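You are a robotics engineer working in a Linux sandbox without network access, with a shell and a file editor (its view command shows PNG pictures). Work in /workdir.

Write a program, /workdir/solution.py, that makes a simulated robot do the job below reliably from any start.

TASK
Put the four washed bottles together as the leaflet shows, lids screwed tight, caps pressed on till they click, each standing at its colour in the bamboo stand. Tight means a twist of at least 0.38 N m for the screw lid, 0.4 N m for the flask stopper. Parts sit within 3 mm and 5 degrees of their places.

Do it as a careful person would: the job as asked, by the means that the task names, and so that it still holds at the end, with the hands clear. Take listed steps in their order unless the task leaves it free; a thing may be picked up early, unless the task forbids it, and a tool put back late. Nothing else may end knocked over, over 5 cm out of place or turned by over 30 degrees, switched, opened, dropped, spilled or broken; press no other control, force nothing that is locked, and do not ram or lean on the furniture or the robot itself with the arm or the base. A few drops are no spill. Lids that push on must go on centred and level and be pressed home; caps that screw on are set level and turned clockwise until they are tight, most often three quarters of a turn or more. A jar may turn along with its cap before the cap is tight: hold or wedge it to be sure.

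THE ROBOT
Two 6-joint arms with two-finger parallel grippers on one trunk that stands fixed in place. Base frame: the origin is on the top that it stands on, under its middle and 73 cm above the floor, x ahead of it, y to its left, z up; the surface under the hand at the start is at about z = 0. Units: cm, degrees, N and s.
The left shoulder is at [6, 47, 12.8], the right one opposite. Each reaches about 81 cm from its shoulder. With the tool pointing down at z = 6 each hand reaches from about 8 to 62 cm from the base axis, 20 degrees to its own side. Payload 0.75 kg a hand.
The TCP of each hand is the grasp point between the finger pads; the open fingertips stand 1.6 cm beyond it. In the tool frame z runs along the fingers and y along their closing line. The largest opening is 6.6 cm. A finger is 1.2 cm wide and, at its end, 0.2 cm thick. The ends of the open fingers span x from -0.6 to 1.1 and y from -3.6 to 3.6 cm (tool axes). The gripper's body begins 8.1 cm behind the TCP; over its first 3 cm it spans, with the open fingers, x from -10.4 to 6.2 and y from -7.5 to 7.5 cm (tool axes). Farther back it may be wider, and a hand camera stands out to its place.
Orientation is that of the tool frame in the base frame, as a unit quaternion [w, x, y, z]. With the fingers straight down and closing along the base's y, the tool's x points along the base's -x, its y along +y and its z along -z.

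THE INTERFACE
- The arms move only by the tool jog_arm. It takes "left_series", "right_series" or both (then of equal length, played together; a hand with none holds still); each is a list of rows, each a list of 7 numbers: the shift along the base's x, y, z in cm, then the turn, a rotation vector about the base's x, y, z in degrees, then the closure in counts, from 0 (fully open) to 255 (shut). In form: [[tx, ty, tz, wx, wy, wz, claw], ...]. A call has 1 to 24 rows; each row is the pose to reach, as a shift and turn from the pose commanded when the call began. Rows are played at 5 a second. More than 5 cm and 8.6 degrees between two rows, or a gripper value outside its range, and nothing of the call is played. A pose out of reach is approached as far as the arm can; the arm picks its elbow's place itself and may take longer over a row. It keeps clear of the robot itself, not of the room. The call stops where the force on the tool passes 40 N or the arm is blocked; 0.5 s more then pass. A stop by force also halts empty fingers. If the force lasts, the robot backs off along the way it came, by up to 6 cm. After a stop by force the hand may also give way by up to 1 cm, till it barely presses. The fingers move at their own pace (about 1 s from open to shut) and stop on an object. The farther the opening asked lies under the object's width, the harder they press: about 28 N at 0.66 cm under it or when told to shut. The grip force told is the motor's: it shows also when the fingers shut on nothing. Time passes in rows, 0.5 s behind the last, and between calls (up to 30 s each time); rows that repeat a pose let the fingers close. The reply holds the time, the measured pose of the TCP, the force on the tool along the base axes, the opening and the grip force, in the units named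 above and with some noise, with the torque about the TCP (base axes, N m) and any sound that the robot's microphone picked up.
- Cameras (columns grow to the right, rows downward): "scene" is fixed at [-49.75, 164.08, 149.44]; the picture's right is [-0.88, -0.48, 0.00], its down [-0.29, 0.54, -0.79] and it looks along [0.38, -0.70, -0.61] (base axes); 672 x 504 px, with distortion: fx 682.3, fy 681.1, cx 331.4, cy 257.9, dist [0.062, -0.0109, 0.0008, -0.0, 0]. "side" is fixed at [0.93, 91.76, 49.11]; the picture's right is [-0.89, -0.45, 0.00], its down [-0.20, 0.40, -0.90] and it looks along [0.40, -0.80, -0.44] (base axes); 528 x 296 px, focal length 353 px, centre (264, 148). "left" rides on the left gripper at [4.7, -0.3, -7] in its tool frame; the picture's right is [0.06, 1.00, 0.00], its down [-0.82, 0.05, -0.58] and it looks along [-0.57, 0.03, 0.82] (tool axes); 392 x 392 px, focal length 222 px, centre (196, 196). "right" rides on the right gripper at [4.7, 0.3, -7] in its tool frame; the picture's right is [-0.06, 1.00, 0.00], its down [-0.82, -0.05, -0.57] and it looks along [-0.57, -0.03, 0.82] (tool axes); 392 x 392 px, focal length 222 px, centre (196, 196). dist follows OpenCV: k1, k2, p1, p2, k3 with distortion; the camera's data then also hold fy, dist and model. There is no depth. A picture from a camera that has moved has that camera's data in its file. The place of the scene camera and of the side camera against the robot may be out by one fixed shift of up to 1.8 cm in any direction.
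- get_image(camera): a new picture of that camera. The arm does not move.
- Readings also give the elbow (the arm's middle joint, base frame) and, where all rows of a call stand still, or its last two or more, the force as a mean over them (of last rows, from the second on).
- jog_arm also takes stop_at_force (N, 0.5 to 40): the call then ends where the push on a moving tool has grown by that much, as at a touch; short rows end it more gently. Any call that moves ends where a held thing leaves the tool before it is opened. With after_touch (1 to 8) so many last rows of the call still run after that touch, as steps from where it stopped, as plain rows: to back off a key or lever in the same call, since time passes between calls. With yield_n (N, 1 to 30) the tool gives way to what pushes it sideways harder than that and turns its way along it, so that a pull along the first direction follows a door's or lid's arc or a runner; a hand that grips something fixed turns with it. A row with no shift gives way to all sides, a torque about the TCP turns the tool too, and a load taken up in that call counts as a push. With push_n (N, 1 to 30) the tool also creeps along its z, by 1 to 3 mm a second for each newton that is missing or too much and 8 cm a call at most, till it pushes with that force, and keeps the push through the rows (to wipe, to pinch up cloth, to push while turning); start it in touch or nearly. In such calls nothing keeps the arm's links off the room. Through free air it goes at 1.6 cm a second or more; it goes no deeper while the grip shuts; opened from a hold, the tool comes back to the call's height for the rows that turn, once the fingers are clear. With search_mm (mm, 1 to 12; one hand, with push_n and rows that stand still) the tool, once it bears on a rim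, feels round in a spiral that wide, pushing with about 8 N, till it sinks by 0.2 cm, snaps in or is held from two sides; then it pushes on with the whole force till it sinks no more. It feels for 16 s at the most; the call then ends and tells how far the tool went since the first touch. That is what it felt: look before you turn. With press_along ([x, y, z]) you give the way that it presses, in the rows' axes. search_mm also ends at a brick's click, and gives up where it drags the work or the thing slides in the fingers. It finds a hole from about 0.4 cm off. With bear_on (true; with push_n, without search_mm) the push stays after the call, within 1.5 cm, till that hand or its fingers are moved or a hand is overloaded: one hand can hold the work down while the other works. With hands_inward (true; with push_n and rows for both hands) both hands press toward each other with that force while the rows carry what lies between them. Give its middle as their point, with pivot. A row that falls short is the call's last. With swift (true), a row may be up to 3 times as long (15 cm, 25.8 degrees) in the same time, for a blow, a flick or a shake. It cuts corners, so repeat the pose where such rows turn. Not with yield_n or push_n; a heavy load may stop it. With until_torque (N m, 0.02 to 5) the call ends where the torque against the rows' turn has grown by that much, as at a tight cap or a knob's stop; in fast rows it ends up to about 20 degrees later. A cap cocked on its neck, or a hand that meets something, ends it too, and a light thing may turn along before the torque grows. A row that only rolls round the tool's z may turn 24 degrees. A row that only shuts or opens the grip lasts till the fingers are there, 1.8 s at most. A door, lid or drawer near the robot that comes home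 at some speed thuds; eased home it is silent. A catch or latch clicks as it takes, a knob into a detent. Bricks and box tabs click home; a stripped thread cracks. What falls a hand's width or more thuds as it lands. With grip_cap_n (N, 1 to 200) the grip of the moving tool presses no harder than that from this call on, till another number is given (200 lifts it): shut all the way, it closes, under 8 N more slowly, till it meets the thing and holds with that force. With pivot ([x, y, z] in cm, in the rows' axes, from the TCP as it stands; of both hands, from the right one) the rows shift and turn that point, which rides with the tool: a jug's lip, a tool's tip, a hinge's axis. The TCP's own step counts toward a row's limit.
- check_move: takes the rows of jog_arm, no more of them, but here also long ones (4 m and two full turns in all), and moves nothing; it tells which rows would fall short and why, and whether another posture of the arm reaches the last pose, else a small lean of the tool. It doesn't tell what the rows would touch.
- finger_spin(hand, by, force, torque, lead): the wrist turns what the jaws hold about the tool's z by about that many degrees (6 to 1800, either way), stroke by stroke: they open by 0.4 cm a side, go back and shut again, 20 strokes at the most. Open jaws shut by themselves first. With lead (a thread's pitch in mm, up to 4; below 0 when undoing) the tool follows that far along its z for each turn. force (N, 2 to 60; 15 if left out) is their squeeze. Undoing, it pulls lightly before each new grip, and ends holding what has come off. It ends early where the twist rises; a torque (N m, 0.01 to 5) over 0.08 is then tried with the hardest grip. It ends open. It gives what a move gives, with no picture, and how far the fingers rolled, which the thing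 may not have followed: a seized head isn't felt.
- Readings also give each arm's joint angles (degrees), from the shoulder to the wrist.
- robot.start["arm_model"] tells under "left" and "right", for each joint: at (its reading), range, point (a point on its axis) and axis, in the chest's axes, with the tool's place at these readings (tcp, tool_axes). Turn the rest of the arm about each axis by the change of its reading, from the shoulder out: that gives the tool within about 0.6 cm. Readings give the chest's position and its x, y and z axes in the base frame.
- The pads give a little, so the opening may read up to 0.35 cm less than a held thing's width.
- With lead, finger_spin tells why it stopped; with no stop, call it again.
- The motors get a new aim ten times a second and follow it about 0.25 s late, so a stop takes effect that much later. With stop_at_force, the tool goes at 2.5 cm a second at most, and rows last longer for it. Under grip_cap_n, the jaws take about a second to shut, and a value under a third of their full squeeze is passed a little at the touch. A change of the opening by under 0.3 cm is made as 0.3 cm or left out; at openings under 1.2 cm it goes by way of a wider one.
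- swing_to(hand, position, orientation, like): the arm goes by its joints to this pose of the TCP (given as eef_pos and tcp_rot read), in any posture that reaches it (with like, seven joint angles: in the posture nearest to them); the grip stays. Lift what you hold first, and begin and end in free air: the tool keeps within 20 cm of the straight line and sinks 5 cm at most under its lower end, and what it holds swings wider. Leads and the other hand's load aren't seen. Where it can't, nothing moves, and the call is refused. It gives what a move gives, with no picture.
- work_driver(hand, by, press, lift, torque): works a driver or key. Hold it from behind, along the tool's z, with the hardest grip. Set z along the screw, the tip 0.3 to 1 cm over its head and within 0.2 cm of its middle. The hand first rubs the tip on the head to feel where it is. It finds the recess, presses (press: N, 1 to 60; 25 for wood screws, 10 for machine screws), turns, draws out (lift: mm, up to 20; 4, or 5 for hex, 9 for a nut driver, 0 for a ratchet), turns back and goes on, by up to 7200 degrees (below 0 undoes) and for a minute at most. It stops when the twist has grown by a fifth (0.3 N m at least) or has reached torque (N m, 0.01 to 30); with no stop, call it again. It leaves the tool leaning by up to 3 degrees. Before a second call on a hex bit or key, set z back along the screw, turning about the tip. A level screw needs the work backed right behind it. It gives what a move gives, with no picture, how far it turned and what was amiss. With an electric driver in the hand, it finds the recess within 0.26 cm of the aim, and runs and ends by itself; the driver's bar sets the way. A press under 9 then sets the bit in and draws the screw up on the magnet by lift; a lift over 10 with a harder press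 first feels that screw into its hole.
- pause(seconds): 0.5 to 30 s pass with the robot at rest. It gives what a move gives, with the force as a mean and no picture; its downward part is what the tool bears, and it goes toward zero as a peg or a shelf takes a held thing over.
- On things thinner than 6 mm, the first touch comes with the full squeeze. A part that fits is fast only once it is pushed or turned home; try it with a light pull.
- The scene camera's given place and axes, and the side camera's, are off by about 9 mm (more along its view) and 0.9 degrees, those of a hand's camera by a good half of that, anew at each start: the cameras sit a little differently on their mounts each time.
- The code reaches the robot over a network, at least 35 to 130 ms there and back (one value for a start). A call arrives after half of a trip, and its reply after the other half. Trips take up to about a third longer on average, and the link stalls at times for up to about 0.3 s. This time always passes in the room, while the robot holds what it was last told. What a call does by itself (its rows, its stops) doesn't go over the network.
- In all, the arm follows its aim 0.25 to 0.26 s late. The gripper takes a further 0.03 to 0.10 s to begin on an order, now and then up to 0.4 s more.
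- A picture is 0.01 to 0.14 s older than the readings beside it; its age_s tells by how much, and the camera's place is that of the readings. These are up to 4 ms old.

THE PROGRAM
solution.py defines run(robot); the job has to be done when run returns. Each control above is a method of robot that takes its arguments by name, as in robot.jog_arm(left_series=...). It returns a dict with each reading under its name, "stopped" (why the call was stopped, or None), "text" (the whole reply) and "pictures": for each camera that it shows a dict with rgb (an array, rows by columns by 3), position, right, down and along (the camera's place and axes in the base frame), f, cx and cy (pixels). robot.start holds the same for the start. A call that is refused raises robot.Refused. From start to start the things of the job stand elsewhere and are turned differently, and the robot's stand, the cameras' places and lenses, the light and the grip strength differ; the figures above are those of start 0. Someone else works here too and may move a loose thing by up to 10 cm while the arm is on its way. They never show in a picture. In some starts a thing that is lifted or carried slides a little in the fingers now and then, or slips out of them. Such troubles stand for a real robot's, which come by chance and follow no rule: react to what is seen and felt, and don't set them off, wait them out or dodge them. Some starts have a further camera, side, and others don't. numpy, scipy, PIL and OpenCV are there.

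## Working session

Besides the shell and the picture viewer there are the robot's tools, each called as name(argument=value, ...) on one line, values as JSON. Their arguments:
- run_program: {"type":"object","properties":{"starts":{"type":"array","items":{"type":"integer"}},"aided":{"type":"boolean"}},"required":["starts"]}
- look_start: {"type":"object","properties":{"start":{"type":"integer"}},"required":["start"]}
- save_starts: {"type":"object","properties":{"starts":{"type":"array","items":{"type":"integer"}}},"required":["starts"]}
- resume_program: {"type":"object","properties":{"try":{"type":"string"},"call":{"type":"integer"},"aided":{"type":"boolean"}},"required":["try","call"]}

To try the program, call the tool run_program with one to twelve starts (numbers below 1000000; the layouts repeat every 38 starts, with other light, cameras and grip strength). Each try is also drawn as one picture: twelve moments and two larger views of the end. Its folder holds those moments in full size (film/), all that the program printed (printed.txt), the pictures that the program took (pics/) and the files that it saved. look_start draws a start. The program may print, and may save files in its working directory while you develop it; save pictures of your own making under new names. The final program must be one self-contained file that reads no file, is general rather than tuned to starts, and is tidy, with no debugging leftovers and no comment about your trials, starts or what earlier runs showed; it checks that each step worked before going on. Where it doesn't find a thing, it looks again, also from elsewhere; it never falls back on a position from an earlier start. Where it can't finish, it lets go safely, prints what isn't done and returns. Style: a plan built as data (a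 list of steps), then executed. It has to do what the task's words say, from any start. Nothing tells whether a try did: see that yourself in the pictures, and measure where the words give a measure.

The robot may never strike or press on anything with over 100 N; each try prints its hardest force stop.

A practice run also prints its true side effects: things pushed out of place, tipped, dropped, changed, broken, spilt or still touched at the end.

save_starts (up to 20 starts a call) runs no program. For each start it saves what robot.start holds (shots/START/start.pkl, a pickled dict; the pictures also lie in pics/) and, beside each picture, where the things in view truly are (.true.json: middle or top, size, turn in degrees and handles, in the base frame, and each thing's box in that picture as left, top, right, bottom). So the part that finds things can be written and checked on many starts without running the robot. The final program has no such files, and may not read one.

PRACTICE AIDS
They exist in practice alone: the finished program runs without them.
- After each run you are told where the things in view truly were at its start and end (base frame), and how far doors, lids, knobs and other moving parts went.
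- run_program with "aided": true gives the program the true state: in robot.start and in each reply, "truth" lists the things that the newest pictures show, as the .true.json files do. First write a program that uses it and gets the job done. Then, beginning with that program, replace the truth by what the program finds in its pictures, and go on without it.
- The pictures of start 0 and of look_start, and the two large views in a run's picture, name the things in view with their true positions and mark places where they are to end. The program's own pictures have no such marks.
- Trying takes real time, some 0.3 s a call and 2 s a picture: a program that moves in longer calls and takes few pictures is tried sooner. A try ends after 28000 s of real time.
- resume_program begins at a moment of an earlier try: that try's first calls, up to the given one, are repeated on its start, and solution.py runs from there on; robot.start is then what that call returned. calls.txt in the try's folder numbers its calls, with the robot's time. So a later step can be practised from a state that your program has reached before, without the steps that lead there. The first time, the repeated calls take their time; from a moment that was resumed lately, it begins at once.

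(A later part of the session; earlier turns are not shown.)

run_program(starts=[2,7], aided=true)

```text
start 2: the program ran to its end; ended at 283 s after 195 calls; force stops 0; side effects: wb holder is still touched; picture: runs/019_start2/film.png
truly, at the start (base frame, cm): bamboo bottle stand middle [37.2, 3.9, 1.7], turned -94.0 degrees; infuser bottle middle [67.8, 33.7, 8.0], turned -96.0 degrees; fruit basket middle [59.9, -28.4, 4.9], turned 108.0 degrees; pip sieve middle [25.5, 11.2, 1.3], turned 95.0 degrees; mixer bottle middle [42.1, -36.3, 7.5], turned -22.0 degrees; wire mixing ball middle [20.8, 18.7, 1.8], turned 79.0 degrees; strainer middle [29.5, -34.8, 1.3], turned 176.0 degrees; tea flask middle [20.1, 38.6, 8.3], turned -157.0 degrees; tea basket middle [47.2, 29.3, 3.6], turned -90.0 degrees; filter bottle middle [40.5, -24.2, 8.5], turned -94.0 degrees; filter holder middle [57.4, 33.9, 4.1], turned 173.0 degrees; carbon filter middle [48.2, -16.1, 2.6], turned 34.0 degrees; screw lid middle [31.5, -22.2, 2.3], turned 77.0 degrees; spout cap middle [27.8, 22.3, 1.0], turned -107.0 degrees; screw lid middle [32.8, 33.2, 2.2], turned -87.0 degrees; spout cap middle [20.6, 2.1, 1.0], turned 46.0 degrees
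truly, at the end (base frame, cm): bamboo bottle stand middle [37.2, 3.9, 1.7], turned -94.0 degrees; infuser bottle middle [38.4, 17.5, 8.8], turned -96.0 degrees; fruit basket middle [59.9, -28.4, 4.9], turned 108.0 degrees; pip sieve middle [25.5, 11.2, 1.3], turned 95.0 degrees; mixer bottle middle [37.7, 8.3, 8.3], turned 21.0 degrees; wire mixing ball middle [20.8, 18.7, 1.8], turned 79.0 degrees; strainer middle [29.5, -34.8, 1.3], turned 176.0 degrees; tea flask middle [37.2, -0.6, 9.1], turned 178.0 degrees; tea basket middle [47.2, 29.3, 3.6], turned -90.0 degrees; filter bottle middle [16.9, -0.5, 2.7], turned -46.0 degrees; filter holder middle [37.9, 1.4, 23.7], turned 158.0 degrees; carbon filter middle [48.2, -16.1, 2.6], turned 34.0 degrees; screw lid middle [31.5, -22.2, 2.3], turned 77.0 degrees; spout cap middle [27.8, 22.3, 1.0], turned -107.0 degrees; screw lid middle [32.8, 33.2, 2.2], turned -87.0 degrees; spout cap middle [17.3, 5.6, 1.0], turned 59.0 degrees
e 1732, in carry_out
    {"stand": self.stand_bottle, "hang": self.hang, "sink": self.sink, "screw": self.screw, "click": self.click}[step.action](step)
    ~~~~~~~~~~~~~~~~~~~~~~~~~~~~~~~~~~~~~~~~~~~~~~~~~~~~~~~~~~~~~~~~~~~~~~~~~~~~~~~~~~~~~~~~~~~~~~~~~~~~~~~~~~~~~~~~~~~~~~~~~^^^^^^
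  File "solution.py", line 1721, in hang
    arm, axes = self.present(step, step.depth, 0.5)
                ~~~~~~~~~~~~^^^^^^^^^^^^^^^^^^^^^^^
  File "solution.py", line 1675, in present
    raise Trouble(f"the {base.name} is not seen at its place")
<run_path>.Trouble: the filter bottle is not seen at its place

start 7: the program ran to its end; ended at 296 s after 260 calls; force stops 0; side effects: none; picture: runs/019_start7/film.png
truly, at the start (base frame, cm): bamboo bottle stand middle [37.3, -16.5, 1.7], turned -96.0 degrees; infuser bottle middle [49.0, 18.2, 8.0], turned 151.0 degrees; fruit basket middle [24.3, -53.6, 4.9], turned -67.0 degrees; pip sieve middle [23.0, 7.3, 1.3], turned -91.0 degrees; mixer bottle middle [44.2, -48.9, 7.5], turned -31.0 degrees; wire mixing ball middle [24.5, -9.1, 1.8], turned -33.0 degrees; strainer middle [13.9, -29.4, 1.3], turned 177.0 degrees; tea flask middle [58.2, 15.4, 8.3], turned 21.0 degrees; tea basket middle [12.9, 23.2, 3.6], turned 56.0 degrees; filter bottle middle [53.9, -44.5, 8.5], turned -97.0 degrees; filter holder middle [66.4, 19.8, 4.1], turned 109.0 degrees; carbon filter middle [40.6, -62.1, 2.6], turned -96.0 degrees; screw lid middle [34.4, -46.0, 2.3], turned -109.0 degrees; spout cap middle [35.2, 12.3, 1.0], turned -116.0 degrees; screw lid middle [32.6, 20.2, 2.2], turned -21.0 degrees; spout cap middle [24.4, -29.2, 1.0], turned 8.0 degrees
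truly, at the end (base frame, cm): bamboo bottle stand middle [37.3, -16.5, 1.7], turned -96.0 degrees; infuser bottle middle [39.0, -3.2, 8.8], turned 128.0 degrees; fruit basket middle [24.3, -53.6, 4.9], turned -67.0 degrees; pip sieve middle [23.0, 7.3, 1.3], turned -91.0 degrees; mixer bottle middle [38.2, -12.1, 8.3], turned -42.0 degrees; wire mixing ball middle [24.5, -9.1, 1.8], turned -33.0 degrees; strainer middle [13.9, -29.4, 1.3], turned 177.0 degrees; tea flask middle [28.1, 0.0, 8.3], turned -11.0 degrees; tea basket middle [12.9, 23.2, 3.6], turned 56.0 degrees; filter bottle middle [53.9, -44.5, 8.5], turned -97.0 degrees; filter holder middle [66.4, 19.8, 4.1], turned 109.0 degrees; carbon filter middle [40.6, -62.1, 2.6], turned -96.0 degrees; screw lid middle [34.4, -46.0, 2.3], turned -109.0 degrees; spout cap middle [35.2, 12.3, 1.0], turned -116.0 degrees; screw lid middle [32.6, 20.2, 2.2], turned -21.0 degrees; spout cap middle [24.4, -29.2, 1.0], turned 8.0 degrees
~~~~~~~~~~~~~~~~~~~~~~~~~~~~~~~~~~~~~~~~~~~~~~~~^^^^^^
  File "solution.py", line 1713, in stand_bottle
    arm, axes = self.present(step, step.depth, 0.6)
                ~~~~~~~~~~~~^^^^^^^^^^^^^^^^^^^^^^^
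  File "solution.py", line 1670, in present
    arm, axes = self.fetch(part, self.mouth(step) - lowest * UP, lowest + high, self.stack(step))
                ~~~~~~~~~~^^^^^^^^^^^^^^^^^^^^^^^^^^^^^^^^^^^^^^^^^^^^^^^^^^^^^^^^^^^^^^^^^^^^^^^
  File "solution.py", line 1592, in fetch
    raise Trouble(f"the {part.name} could not be taken")
<run_path>.Trouble: the tea flask could not be taken
```

```bash
cd /workdir; wc -l src/*.py; ls runs | tail -5; cat runs/019_start2/notes.txt | cut -c1-220 | head -120
```

```text
   15 src/00_head.py
  165 src/10_kin.py
  197 src/20_things.py
  397 src/30_see.py
  127 src/35_find.py
  123 src/40_arm.py
  203 src/50_plan.py
  209 src/60_eyes.py
  156 src/70_hands.py
  146 src/80_job.py
 1738 total
016_start9
017_start2
018_start2
019_start2
019_start7
  52   72.8 search tea flask [19.69 38.22 0.00] 0.42
  52   72.8 search mixer bottle [42.02 -36.51 0.00] 0.42
  52   72.8 search infuser bottle [67.42 32.21 0.00] 0.30
  52   72.8 search filter bottle [40.50 -24.27 0.00] 0.31
  52   72.8 search fruit basket [59.90 -28.53 0.00] 0.41
  52   72.8 search filter holder [57.11 33.59 0.00] 0.39
  52   72.8 search blue lid [32.41 32.63 0.00] 0.61
  52   72.8 search green lid [31.44 -22.23 0.00] 0.59
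  52   72.8 search yellow lid [23.80 50.45 0.00] 0.56
  52   72.8 search red cup [40.09 56.21 0.00] 0.61
  52   72.8 search strainer [29.47 -34.95 0.00] 0.63
  52   72.8 search blue cap [20.45 1.94 0.00] 0.62
  52   72.8 search green cap [27.40 22.01 0.00] 0.57
  52   72.8 search yellow cap [18.96 -13.44 0.00] 0.59
  52   72.8 search stopper [16.34 -21.65 0.00] 0.57
  52   72.8 search carbon filter [48.15 -16.14 0.00] 0.55
  52   72.8 search tea basket [46.82 28.75 0.00] 0.36
  52   72.8 search pip sieve [25.39 11.01 0.00] 0.54
  52   72.8 search wire ball [20.46 18.31 0.00] 0.44
== state 00 call 52 cpu 9
  52   72.8 STEP infuser bottle
  52   72.8 plan infuser bottle 5.73 left 40.00 None
  54   82.5 measure infuser bottle [-0.03 0.07 0.08] 0.34 81.46 0.64
  58   86.2 measure infuser bottle [-0.07 0.02 0.06] 0.37 92.32 0.51
  59   88.2 gripped infuser bottle 4.67 4.80 [0.16 0.04 0.09]
  61   89.8 held infuser bottle [0.17 -0.05 -0.23] [0.15 1.07 -0.13] 92.35 0.62
  63   94.8 held infuser bottle [-0.06 -0.00 0.05] [-0.00 -0.34 0.00] 89.78 0.61
  63   94.8 measure stand [0.18 -0.00 0.08] 0.77 233.80 0.99
  69  101.0 held infuser bottle [0.00 0.01 -0.01] [-0.03 0.01 0.02] 93.68 0.64
  69  101.0 measure stand [-0.07 0.03 0.05] 0.77 150.00 0.97
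  72  104.5 lower infuser bottle [-0.03 0.15 -0.04] [1.30 -0.10 1.90]
  73  105.9 lower infuser bottle [-0.05 0.13 0.00] [0.40 -0.20 3.40]
  76  108.6 measure stand [-0.02 -0.04 -0.00] 0.78 174.92 0.99
  76  108.6 inspect infuser bottle [0.02 0.11 -0.03] 0.49 0.41 70.76 0.58
== state 01 call 76 cpu 11
  76  108.6 STEP mixer bottle
  76  108.6 plan mixer bottle 4.60 right 40.00 None
  79  115.1 measure mixer bottle [-0.05 -0.01 0.05] 0.40 89.18 0.64
  82  118.0 measure mixer bottle [0.00 0.03 0.05] 0.40 99.52 0.52
  83  120.1 gripped mixer bottle 4.90 5.00 [-0.16 -0.05 -0.08]
  85  121.5 held mixer bottle [0.02 -0.01 -0.15] [-0.04 0.68 -0.01] 105.08 0.62
  87  125.6 held mixer bottle [-0.01 -0.02 0.02] [0.14 -0.07 -0.12] 96.94 0.58
  87  125.6 measure stand [-0.11 0.10 0.05] 0.79 56.77 1.00
  93  131.6 held mixer bottle [0.14 0.01 -0.03] [-0.07 0.80 0.06] 105.32 0.63
  93  131.6 measure stand [-0.10 0.01 -0.02] 0.83 21.00 1.00
  99  137.6 lower mixer bottle [0.05 0.05 0.28] [0.50 1.20 2.20]
 100  139.1 lower mixer bottle [0.08 -0.02 0.04] [0.40 0.10 2.20]
 103  141.8 measure stand [0.01 0.05 -0.01] 0.86 16.00 1.00
 103  141.8 inspect mixer bottle [-0.03 -0.20 0.06] 0.07 0.38 84.73 0.65
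== state 02 call 103 cpu 12
 103  141.8 STEP tea flask
 103  141.8 plan tea flask 6.51 left 8.00 [16.00 10.00 0.00]
 106  149.4 measure tea flask [-0.00 -0.02 0.01] 0.59 108.20 0.79
 111  153.9 measure tea flask [0.03 -0.03 0.02] 0.59 129.67 0.76
 112  156.3 gripped tea flask 4.10 4.20 [0.05 0.03 -0.10]
 114  157.8 held tea flask [0.03 0.00 0.01] [0.00 0.20 -0.00] 106.52 0.77
 116  161.0 held tea flask [-0.01 0.00 -0.02] [-0.03 -0.12 0.00] 105.92 0.76
 118  163.8 set down tea flask [16.01 10.01 0.02] 0.05
 121  166.8 measure tea flask [-0.03 0.15 -0.02] 0.60 108.52 0.79
 121  166.8 plan tea flask 2.47 left 24.00 None
 123  168.6 measure tea flask [0.06 -0.03 0.04] 0.59 96.08 0.71
 126  171.7 measure tea flask [-0.01 -0.01 0.06] 0.51 113.19 0.62
 127  173.7 gripped tea flask 4.10 4.20 [-0.06 0.02 -0.16]
 129  175.1 held tea flask [-0.12 -0.02 0.02] [0.13 0.21 -0.06] 97.42 0.65
 131  180.7 held tea flask [0.04 -0.03 0.05] [0.14 0.28 -0.06] 102.68 0.68
 131  180.7 measure stand [0.14 -0.21 0.01] 0.78 98.65 1.00
 135  184.5 held tea flask [0.02 0.03 0.00] [-0.09 0.09 0.04] 106.88 0.71
 135  184.5 measure stand [0.01 0.01 0.02] 0.76 49.78 0.92
 137  187.1 lower tea flask [0.06 0.01 -0.08] [5.80 -9.30 1.60]
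 138  188.5 lower tea flask [-0.01 -0.10 0.16] [2.50 -4.40 0.30]
 141  191.3 measure stand [-0.04 0.02 0.01] 0.74 55.48 0.94
 141  191.3 inspect tea flask [0.12 -0.18 -0.12] 0.11 0.51 98.43 0.76
== state 03 call 141 cpu 15
 141  191.3 STEP filter bottle
 141  191.3 plan filter bottle 4.70 right 40.00 None
 144  198.9 measure filter bottle [-0.00 0.04 0.04] 0.39 72.70 0.63
 147  201.9 measure filter bottle [0.05 0.06 0.03] 0.37 91.96 0.55
 148  203.9 gripped filter bottle 4.47 4.60 [-0.13 0.08 0.06]
 150  205.4 held filter bottle [-0.13 -0.03 0.03] [0.07 -0.71 -0.06] 85.24 0.62
 152  208.0 held filter bottle [0.65 0.03 -0.74] [-0.10 4.01 0.07] 89.94 0.60
 152  208.0 measure stand [0.01 0.14 0.04] 0.80 43.79 1.00
 157  212.5 held filter bottle [0.04 0.00 -0.03] [-0.02 0.25 0.02] 86.67 0.58
 157  212.5 measure stand [-0.01 -0.02 0.03] 0.81 51.85 1.00
 162  217.8 lower filter bottle [0.48 0.71 1.14] [1.00 0.70 14.50]
 164  236.3 lower filter bottle [1.09 1.84 2.67] [0.70 2.10 31.20]
 167  239.2 measure stand [0.01 0.00 0.01] 0.78 50.00 0.93
 167  239.2 inspect filter bottle [0.00 -0.26 -0.01] 2.88 0.01 20.64 0.17
== state 04 call 167 cpu 16
 167  239.2 STEP filter holder
 167  239.2 plan filter holder 5.19 left 8.00 [16.00 9.00 0.00]
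 170  247.1 measure filter holder [-0.01 -0.02 0.06] 0.67 116.26 0.86
 173  249.7 measure filter holder [-0.01 -0.00 -0.00] 0.61 133.40 0.78
 174  251.2 gripped filter holder 3.90 3.98 [0.13 0.05 0.04]
 176  252.8 held filter holder [-0.05 -0.06 0.04] [0.42 0.30 -0.06] 106.31 0.73
 179  262.5 held filter holder [-0.02 0.03 0.00] [-0.22 -0.17 0.03] 115.31 0.80
 181  265.3 set down filter holder [15.89 9.01 0.24] 0.17
 184  268.2 measure filter holder [0.11 -0.08 0.07] 0.63 106.28 0.81
 184  268.2 plan filter holder 8.69 left 47.00 None
 186  271.7 measure filter holder [0.04 0.00 0.07] 0.56 116.98 0.80
 190  275.5 measure filter holder [-0.00 -0.03 -0.01] 0.58 162.65 0.80
 191  277.0 gripped filter holder 3.90 3.98 [0.09 -0.02 -0.01]
 193  278.6 held filter holder [-0.02 0.09 -0.02] [-0.45 0.14 0.48] 133.89 0.80
 195  282.4 held filter holder [0.04 -0.08 -0.02] [0.38 0.37 -0.41] 114.21 0.67
 195  282.4 measure filter bottle [0.73 0.84 0.00] 0.01 0.00 0.00
```

```bash
cd /workdir; cat src/00_head.py src/10_kin.py src/20_things.py
```

```text
"""Puts the four washed bottles together in the bamboo stand, in the order of the leaflet.

Units are cm, degrees and N. Both hand cameras are calibrated on the things on the table, every
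part is found and measured in their pictures, and each step is checked before the next begins.
"""
import math
import re
from dataclasses import dataclass, field

import cv2
import numpy as np
from scipy.sparse.csgraph import dijkstra
from scipy.spatial.transform import Rotation


# --------------------------------------------------------------------------- geometry

UP = np.array([0.0, 0.0, 1.0])
SIDES = {"left": -1, "right": 1}
SHOULDER = {"left": np.array([6.0, 47.0, 12.8]), "right": np.array([6.0, -47.0, 12.8])}
UPPER_ARM, UPPER_BEND, FOREARM, HAND = math.hypot(30, 6), math.degrees(math.atan2(6, 30)), 30.0, 19.97
JOINT_LOW = np.array([-170.0, -100.0, 22.0, -100.0, -100.0, -165.0])
JOINT_HIGH = np.array([170.0, 69.0, 174.0, 100.0, 122.0, 165.0])
OPEN = 6.6
TIP = np.array([0.22, 0.0, 1.3])  # the point between the pads that does the gripping, tool frame


def unit(v):
    return v / np.maximum(np.linalg.norm(v, axis=-1, keepdims=True), 1e-12)


def spin(vector):
    """Rotation matrices of rotation vectors in degrees."""
    return Rotation.from_rotvec(np.asarray(vector, float), degrees=True).as_matrix()


def spin_of(matrix):
    return Rotation.from_matrix(matrix).as_rotvec(degrees=True)


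def about(axis, degrees):
    """Rotation matrices about the x (0), y (1) or z (2) axis."""
    angle = np.radians(degrees)
    i, j = (axis + 1) % 3, (axis + 2) % 3
    matrix = np.zeros(np.shape(angle) + (3, 3))
    matrix[..., axis, axis] = 1
    matrix[..., i, i] = matrix[..., j, j] = np.cos(angle)
    matrix[..., j, i] = np.sin(angle)
    matrix[..., i, j] = -np.sin(angle)
    return matrix


def rotate(matrix, vector):
    return np.einsum("...ij,...j->...i", matrix, vector)


def tool_axes(yaw, tilt=0.0, roll=0.0):
    """Fingers down, leaning by tilt towards the heading yaw, then rolled about themselves."""
    return about(2, yaw) @ about(1, 180 - np.asarray(tilt, float)) @ about(2, roll)


def lean(axes):
    """Degrees between a frame's z and the vertical."""
    return math.degrees(math.acos(min(1.0, abs(axes[2, 2]))))


def heading(side, point):
    offset = np.asarray(point)[..., :2] - SHOULDER[side][:2]
    return np.degrees(np.arctan2(offset[..., 1], offset[..., 0]))


def forward(side, q):
    """TCP, tool axes, elbow and wrist of the ideal arm."""
    q, sign = np.asarray(q, float), SIDES[side]
    axes = about(2, sign * q[..., 0])
    elbow = SHOULDER[side] + (axes @ about(1, q[..., 1] + UPPER_BEND))[..., 2] * UPPER_ARM
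    axes = axes @ about(1, q[..., 1] + q[..., 2])
    wrist = elbow + axes[..., 2] * FOREARM
    axes = axes @ about(2, sign * q[..., 3]) @ about(1, q[..., 4]) @ about(2, sign * q[..., 5])
    return wrist + axes[..., 2] * HAND, axes, elbow, wrist


def inverse(side, tcp, axes):
    """Joints of the ideal arm with the forearm rolled least; NaN where out of reach."""
    sign = SIDES[side]
    wrist = np.asarray(tcp) - axes[..., 2] * HAND - SHOULDER[side]
    cosine = ((wrist ** 2).sum(-1) - UPPER_ARM ** 2 - FOREARM ** 2) / (2 * UPPER_ARM * FOREARM)
    bend = np.arccos(np.clip(cosine, -1, 1))
    swing = np.degrees(np.arctan2(wrist[..., 1], wrist[..., 0]))
    lift = np.degrees(np.arctan2(np.hypot(wrist[..., 0], wrist[..., 1]), wrist[..., 2])
                      - np.arctan2(FOREARM * np.sin(bend), UPPER_ARM + FOREARM * np.cos(bend)))
    bend = np.degrees(bend)
    rest = np.swapaxes(about(2, swing) @ about(1, lift + bend), -1, -2) @ axes
    way = np.where(rest[..., 0, 2] < 0, -1.0, 1.0)
    q = np.stack([sign * swing, lift - UPPER_BEND, bend + UPPER_BEND,
                  sign * np.degrees(np.arctan2(way * rest[..., 1, 2], way * rest[..., 0, 2])),
                  way * np.degrees(np.arccos(np.clip(rest[..., 2, 2], -1, 1))),
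                  sign * np.degrees(np.arctan2(way * rest[..., 2, 1], -way * rest[..., 2, 0]))], -1)
    return np.where((np.abs(cosine) < 1)[..., None], q, np.nan)


def in_range(q):
    return ((q >= JOINT_LOW) & (q <= JOINT_HIGH)).all(-1)


def slopes(pose_of, x, step=0.01):
    """A pose (point, axes) and its 6 x n derivative (cm, degrees) by the vector x."""
    points, axes = pose_of(x + np.vstack([np.zeros(len(x)), step * np.eye(len(x))]))[:2]
    change = np.hstack([points[1:] - points[0], spin_of(axes[1:] @ axes[0].T)])
    return points[0], axes[0], change.T / step


def difference(point, axes, from_point, from_axes):
    return np.r_[point - from_point, spin_of(axes @ from_axes.T)]


class Model:
    """Where one arm's tool and camera truly are, given its joint readings.

    The errors are: six joint offsets, three sags under gravity, the tilt and shift of the arm's
    foot, and the shift and turn of the camera on its mount.
    """
    SPREAD = np.array([1.5, 1.5, 1.5, 3, 3, 3, .4, .4, .4, .25, .25, .2, .2, .2, .35, .35, .5, .35, .35, .35])

    def __init__(self, side):
        self.side = side
        self.error = np.zeros(20)
        self.prior, self.prior_weight = np.zeros(20), np.diag(self.SPREAD ** -2.0)
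        mirror = -SIDES[side]
        self.lens = np.array([4.72, -0.285 * mirror, -7.03])
        self.lens_axes = Rotation.from_matrix(np.array([[.0605 * mirror, .998, 0], [-.8165, .0495 * mirror, -.575],
                                                        [-.574, .035 * mirror, .818]]).T).as_matrix()

    def offsets(self, q, error):
        forearm = np.sin(np.radians(q[..., 1] + q[..., 2]))
        upper = np.sin(np.radians(q[..., 1] + UPPER_BEND))
        hand = np.sin(np.radians(q[..., 1] + q[..., 2] + q[..., 4]))
        nil = np.zeros_like(hand * error[..., 0])
        return error[..., :6] + np.stack([nil, error[..., 6] * (upper + 0.6 * forearm - 1),
                                          error[..., 7] * (forearm + 0.4 * hand - 1), nil,
                                          error[..., 8] * hand, nil], -1)

    def foot(self, error):
        return about(0, error[..., 9]) @ about(1, error[..., 10]), SHOULDER[self.side] + error[..., 11:14]

    def tool(self, q, error=None):
        error = self.error if error is None else error
        tcp, axes, elbow, wrist = forward(self.side, q + self.offsets(q, error))
        tilt, origin = self.foot(error)
        return rotate(tilt, tcp - SHOULDER[self.side]) + origin, tilt @ axes, elbow, wrist

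    def mount(self, error=None):
        error = self.error if error is None else error
        return self.lens + error[..., 14:17], spin(error[..., 17:20]) @ self.lens_axes

    def camera(self, q, error=None):
        tcp, axes = self.tool(q, error)[:2]
        lens, lens_axes = self.mount(error)
        return tcp + rotate(axes, lens), axes @ lens_axes

    def joints(self, tcp, axes):
        """Readings that bring the tool near this true pose."""
        q = inverse(self.side, np.asarray(tcp) - self.error[11:14], axes)
        return q - self.offsets(q, self.error)

    def refine(self, q, point, goal, axes, yaw_weight=0.05):
        """Readings near q that put a point of the tool frame at goal, with these tool axes."""
        def pose_of(joints):
            tcp, tool = self.tool(joints)[:2]
            return tcp + tool @ point, tool

        weight = np.array([10, 10, 10, 1, 1, yaw_weight])
        for _ in range(6):
            at, tool, slope = slopes(pose_of, q)
            slope, miss = slope * weight[:, None], difference(goal, axes, at, tool) * weight
            step = np.linalg.solve(slope.T @ slope + 0.001 * np.eye(6), slope.T @ miss)
            q = q + step * min(1, 10 / max(np.abs(step).max(), 1e-9))
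            if np.abs(step).max() < 0.02:
                break
        return q
# --------------------------------------------------------------------------- the things and their shapes

def ring(radius, height, count, x=0.0, y=0.0):
    """Points and tangents of a level circle."""
    angle = (np.arange(count) + 0.5) * 2 * np.pi / count
    cos, sin = np.cos(angle), np.sin(angle)
    return np.c_[x + radius * cos, y + radius * sin, np.full(count, height)], np.c_[-sin, cos, np.zeros(count)]


def stroke(a, b, count, margin=0.15):
    """Points and tangents of a straight edge."""
    a, b = np.array(a, float), np.array(b, float)
    return a + (b - a) * np.linspace(margin, 1 - margin, count)[:, None], np.tile(unit(b - a), (count, 1))


def joined(edges):
    return np.vstack([edge[0] for edge in edges]), np.vstack([edge[1] for edge in edges])


class Turned:
    """A solid of revolution: its outer profile and bore as (radius, height), and the circles that show."""

    def __init__(self, outer, bore=(), rings=(), grip=0.0):
        self.outer, self.bore, self.rings = np.array(outer, float), np.array(bore, float), list(rings)
        self.radius, self.height = self.outer.max(0)
        self.grip = grip  # how far down the fingertips reach when they take it
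        self.width = 2 * self.radius_at(np.linspace(grip, self.height - 0.01, 20)).max()

    def radius_at(self, height):
        return np.interp(height, self.outer[:, 1] + 1e-6 * np.arange(len(self.outer)), self.outer[:, 0], 0, 0)

    def outline(self, eye, spacing):
        edges = [ring(r, z, int(np.clip(2 * np.pi * r / spacing, 10, 56))) for r, z in self.rings]
        bearing, away = math.atan2(eye[1], eye[0]), math.hypot(eye[0], eye[1])
        for (r0, z0), (r1, z1) in zip(self.outer, self.outer[1:]):
            if z1 - z0 > max(0.45, 0.7 * abs(r1 - r0)):
                cosine = (r0 + (r1 - r0) / (z1 - z0) * (eye[2] - z0)) / max(away, 1e-6)
                count = int(np.clip((z1 - z0) * away / np.linalg.norm(eye - [0, 0, z0]) / spacing, 1, 14))
                for angle in bearing + np.array([-1, 1]) * math.acos(cosine) if abs(cosine) < 0.97 else ():
                    cos, sin = math.cos(angle), math.sin(angle)
                    edges.append(stroke([r0 * cos, r0 * sin, z0], [r1 * cos, r1 * sin, z1], count, 0.5 / count))
        return joined(edges)

    def hides(self, points, eye, margin):
        """Whether the solid, grown by margin, lies between these points and the eye."""
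        ray = eye - points
        square = np.maximum((ray[:, :2] ** 2).sum(1), 1e-9)
        middle = -(points[:, :2] * ray[:, :2]).sum(1) / square
        half = np.sqrt(np.maximum(middle ** 2 - ((points[:, :2] ** 2).sum(1) - (self.radius + abs(margin)) ** 2) / square, 0))
        rise = np.where(np.abs(ray[:, 2]) < 1e-6, 1e-6, ray[:, 2])
        ends = np.sort(np.c_[(-margin - points[:, 2]) / rise, (self.height + margin - points[:, 2]) / rise], 1)
        first = np.maximum(np.maximum(middle - half, ends[:, 0]), 0)
        last = np.minimum(np.minimum(middle + half, ends[:, 1]), 1)
        probe = points[:, None] + np.linspace(first, last, 26).T[:, 1:-1, None] * ray[:, None]
        radius, height = np.hypot(probe[..., 0], probe[..., 1]), np.clip(probe[..., 2], 1e-3, self.height - 1e-3)
        solid = radius < np.minimum(self.radius_at(height - 0.02 * (margin < 0)), self.radius_at(height)) + margin
        if len(self.bore) and margin < 0:
            solid &= radius > np.interp(height, self.bore[:, 1], self.bore[:, 0], -1) - margin
        return solid.any(1) & (last > first)


class StandShape:
    """The bamboo stand; x runs along it from the green hole to the yellow one."""
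    HALF = np.array([18.5, 4.7])
    radius, height = 19.1, 3.4
    FLOOR, MARK_Y = 0.8, -3.745
    HOLES = {"green": (-13.5, 2.915), "blue": (-4.5, 3.015), "red": (4.5, 3.015), "yellow": (13.5, 2.815)}

    def hole(self, colour):
        return np.array([self.HOLES[colour][0], 0.31, self.FLOOR])

    def outline(self, eye, spacing):
        (length, width), top, edges = self.HALF, self.height, []
        for x, radius in self.HOLES.values():
            edges.append(ring(radius, top, 36, x, 0.31))
            points, tangents = ring(radius, 0.87, 22, x, 0.31)
            mouth = points + (eye - points) * (top - 0.87) / max(eye[2] - 0.87, 3)
            seen = np.hypot(mouth[:, 0] - x, mouth[:, 1] - 0.31) < radius - 0.5
            edges.append((points[seen], tangents[seen]))
            for way in (-1, 1):
                y = self.MARK_Y + 0.54 * way
                edges.append(stroke((x - 2.195, y, top), (x + 2.195, y, top), 5))
                edges.append(stroke((x + 2.195 * way, -4.285, top), (x + 2.195 * way, -3.205, top), 2, 0.35))
        for way in (-1, 1):
            edges.append(stroke((-length, way * width, top), (length, way * width, top), 26, 0.06))
            edges.append(stroke((way * length, -width, top), (way * length, width, top), 8, 0.2))
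        return joined(edges)

    def hides(self, points, eye, margin):
        if margin < 0:
            return np.zeros(len(points), bool)
        part = np.clip((self.height + margin - points[:, 2]) / np.maximum(eye[2] - points[:, 2], 1e-3), 0, 1)
        probe = points[:, None] + (part[:, None] * np.linspace(0, 1, 6))[..., None] * (eye - points)[:, None]
        return (np.abs(probe[..., :2]) < self.HALF + margin).all(-1).any(1) & (part > 0)


def bottle(radius, height, neck, bore):
    """A bottle with a band round its middle, gripped by its neck."""
    band, shoulder = radius + 0.04, height - 2.28
    return Turned([(radius - 0.2, 0), (radius, 0.2), (radius, 6.9), (band, 6.9), (band, 11.1), (radius, 11.1),
                   (radius, shoulder), (neck, height - 1.65), (neck, height)], [(bore, 0.4), (bore, height)],
                  [(neck, height), (bore, height), (band, 6.9), (band, 11.1), (radius - 0.05, 0.05), (radius - 0.02, shoulder)],
                  grip=height - 1.4)


def basket(radius, height, foot, taper):
    """A tapered cup that hangs by its flange, gripped by the collar above that."""
    collar, bore, body, flange = radius - 0.26, radius - 0.55, radius - 0.35, height - 1.2
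    return Turned([(foot, 0), (body, taper), (body, flange), (radius, flange), (radius, height - 1), (collar, height - 1),
                   (collar, height)], [(foot - 0.3, 0.3), (bore, taper), (bore, height)],
                  [(collar, height), (bore, height), (radius, height - 1), (radius, flange), (foot, 0)], grip=height - 0.82)


def plug(radius, height, body, foot):
    """An insert with a flat top, gripped by its knob."""
    flange, top = height - 1.6, height - 1.4
    return Turned([(foot, 0), (body, 0.6), (body, flange), (radius, flange), (radius, top), (0.6, top), (0.6, height)], (),
                  [(0.57, height - 0.03), (radius, top), (radius, flange), (foot, 0)], grip=height - 1.15)


def lid(radius, height):
    top = height - 1.52
    return Turned([(radius, 0), (radius, top - 0.06), (radius - 0.06, top), (1.11, top), (1.11, height)],
                  [(0.79, 0), (0.79, height)], [(1.11, height), (0.79, height), (radius - 0.02, top - 0.02), (radius, 0)], grip=0.6)


def cap(radius, height, rounding, grip):
    return Turned([(radius, 0), (radius, height - rounding), (radius - rounding, height)], (),
                  [(radius - 0.3 * rounding, height - 0.3 * rounding), (radius, 0)], grip=grip)


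class Ball(Turned):
    def __init__(self, radius, height):
        angles = np.radians([19, 50, 75, 105, 130, 161])
        super().__init__(np.c_[radius * np.sin(angles), (height / 2 - radius * np.cos(angles)).clip(0, height)], grip=0.9)

    def outline(self, eye, spacing):
        middle = self.height / 2 * UP
        away, way = np.linalg.norm(eye - middle), unit(eye - middle)
        across = unit(np.cross(way, [0.01, 0, 1]))
        frame, sunk = np.array([across, np.cross(way, across), way]), self.radius ** 2 / away
        points, tangents = ring(math.sqrt(self.radius ** 2 - sunk ** 2) + 0.03, sunk, int(np.clip(12 / spacing, 12, 48)))
        return middle + points @ frame, tangents @ frame


# name: colour, shape
PARTS = {
    "tea flask": ("red", bottle(2.9, 16.5, 2.1, 1.9)),
    "mixer bottle": ("blue", bottle(2.9, 15.0, 2.5, 2.25)),
    "infuser bottle": ("green", bottle(2.8, 16.0, 2.4, 2.15)),
    "filter bottle": ("yellow", bottle(2.7, 17.0, 2.3, 2.05)),
    "fruit basket": ("green", basket(2.35, 9.7, 1.68, 6.5)),
    "filter holder": ("yellow", basket(2.25, 8.2, 1.52, 5.5)),
    "blue lid": ("blue", lid(2.9, 4.4)),
    "green lid": ("green", lid(2.8, 4.6)),
    "yellow lid": ("yellow", lid(2.7, 4.6)),
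    "red cup": ("red", cap(2.95, 3.6, 0.25, 1.0)),
    "strainer": ("blue", basket(2.45, 2.6, 1.75, 0.6)),
    "blue cap": ("blue", cap(1.55, 1.9, 0.1, 0.5)),
    "green cap": ("green", cap(1.55, 1.9, 0.1, 0.5)),
    "yellow cap": ("yellow", cap(1.55, 1.9, 0.1, 0.5)),
    "stopper": ("black", cap(2.5, 2.9, 0.05, 0.6)),
    "carbon filter": ("black", plug(1.9, 5.2, 1.5, 1.25)),
    "tea basket": ("plain", basket(2.05, 7.2, 1.35, 4.8)),
    "pip sieve": ("plain", plug(2.1, 2.5, 1.6, 1.38)),
    "wire ball": ("plain", Ball(1.9, 3.6)),
}


@dataclass(eq=False)
class Thing:
    name: str
    colour: str
    shape: object
    at: np.ndarray = None  # the middle of its foot; None until it is found
    axes: np.ndarray = field(default_factory=lambda: np.eye(3))
    base: "Thing" = None  # what it has been put on or into

    def bottle(self):
        """The lowest part of the stack that it belongs to."""
        return self.base.bottle() if self.base and self.base.base else self

    def top(self):
        return self.to_world([0, 0, self.shape.height])

    def to_world(self, points):
        return np.asarray(points) @ self.axes.T + self.at

    def to_own(self, points):
        return (np.asarray(points) - self.at) @ self.axes

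    def shift(self, step, pivot):
        """Moves it by a shift and a turn (six numbers) about pivot."""
        turn = spin(step[3:])
        self.at, self.axes = pivot + turn @ (self.at - pivot) + step[:3], turn @ self.axes
```

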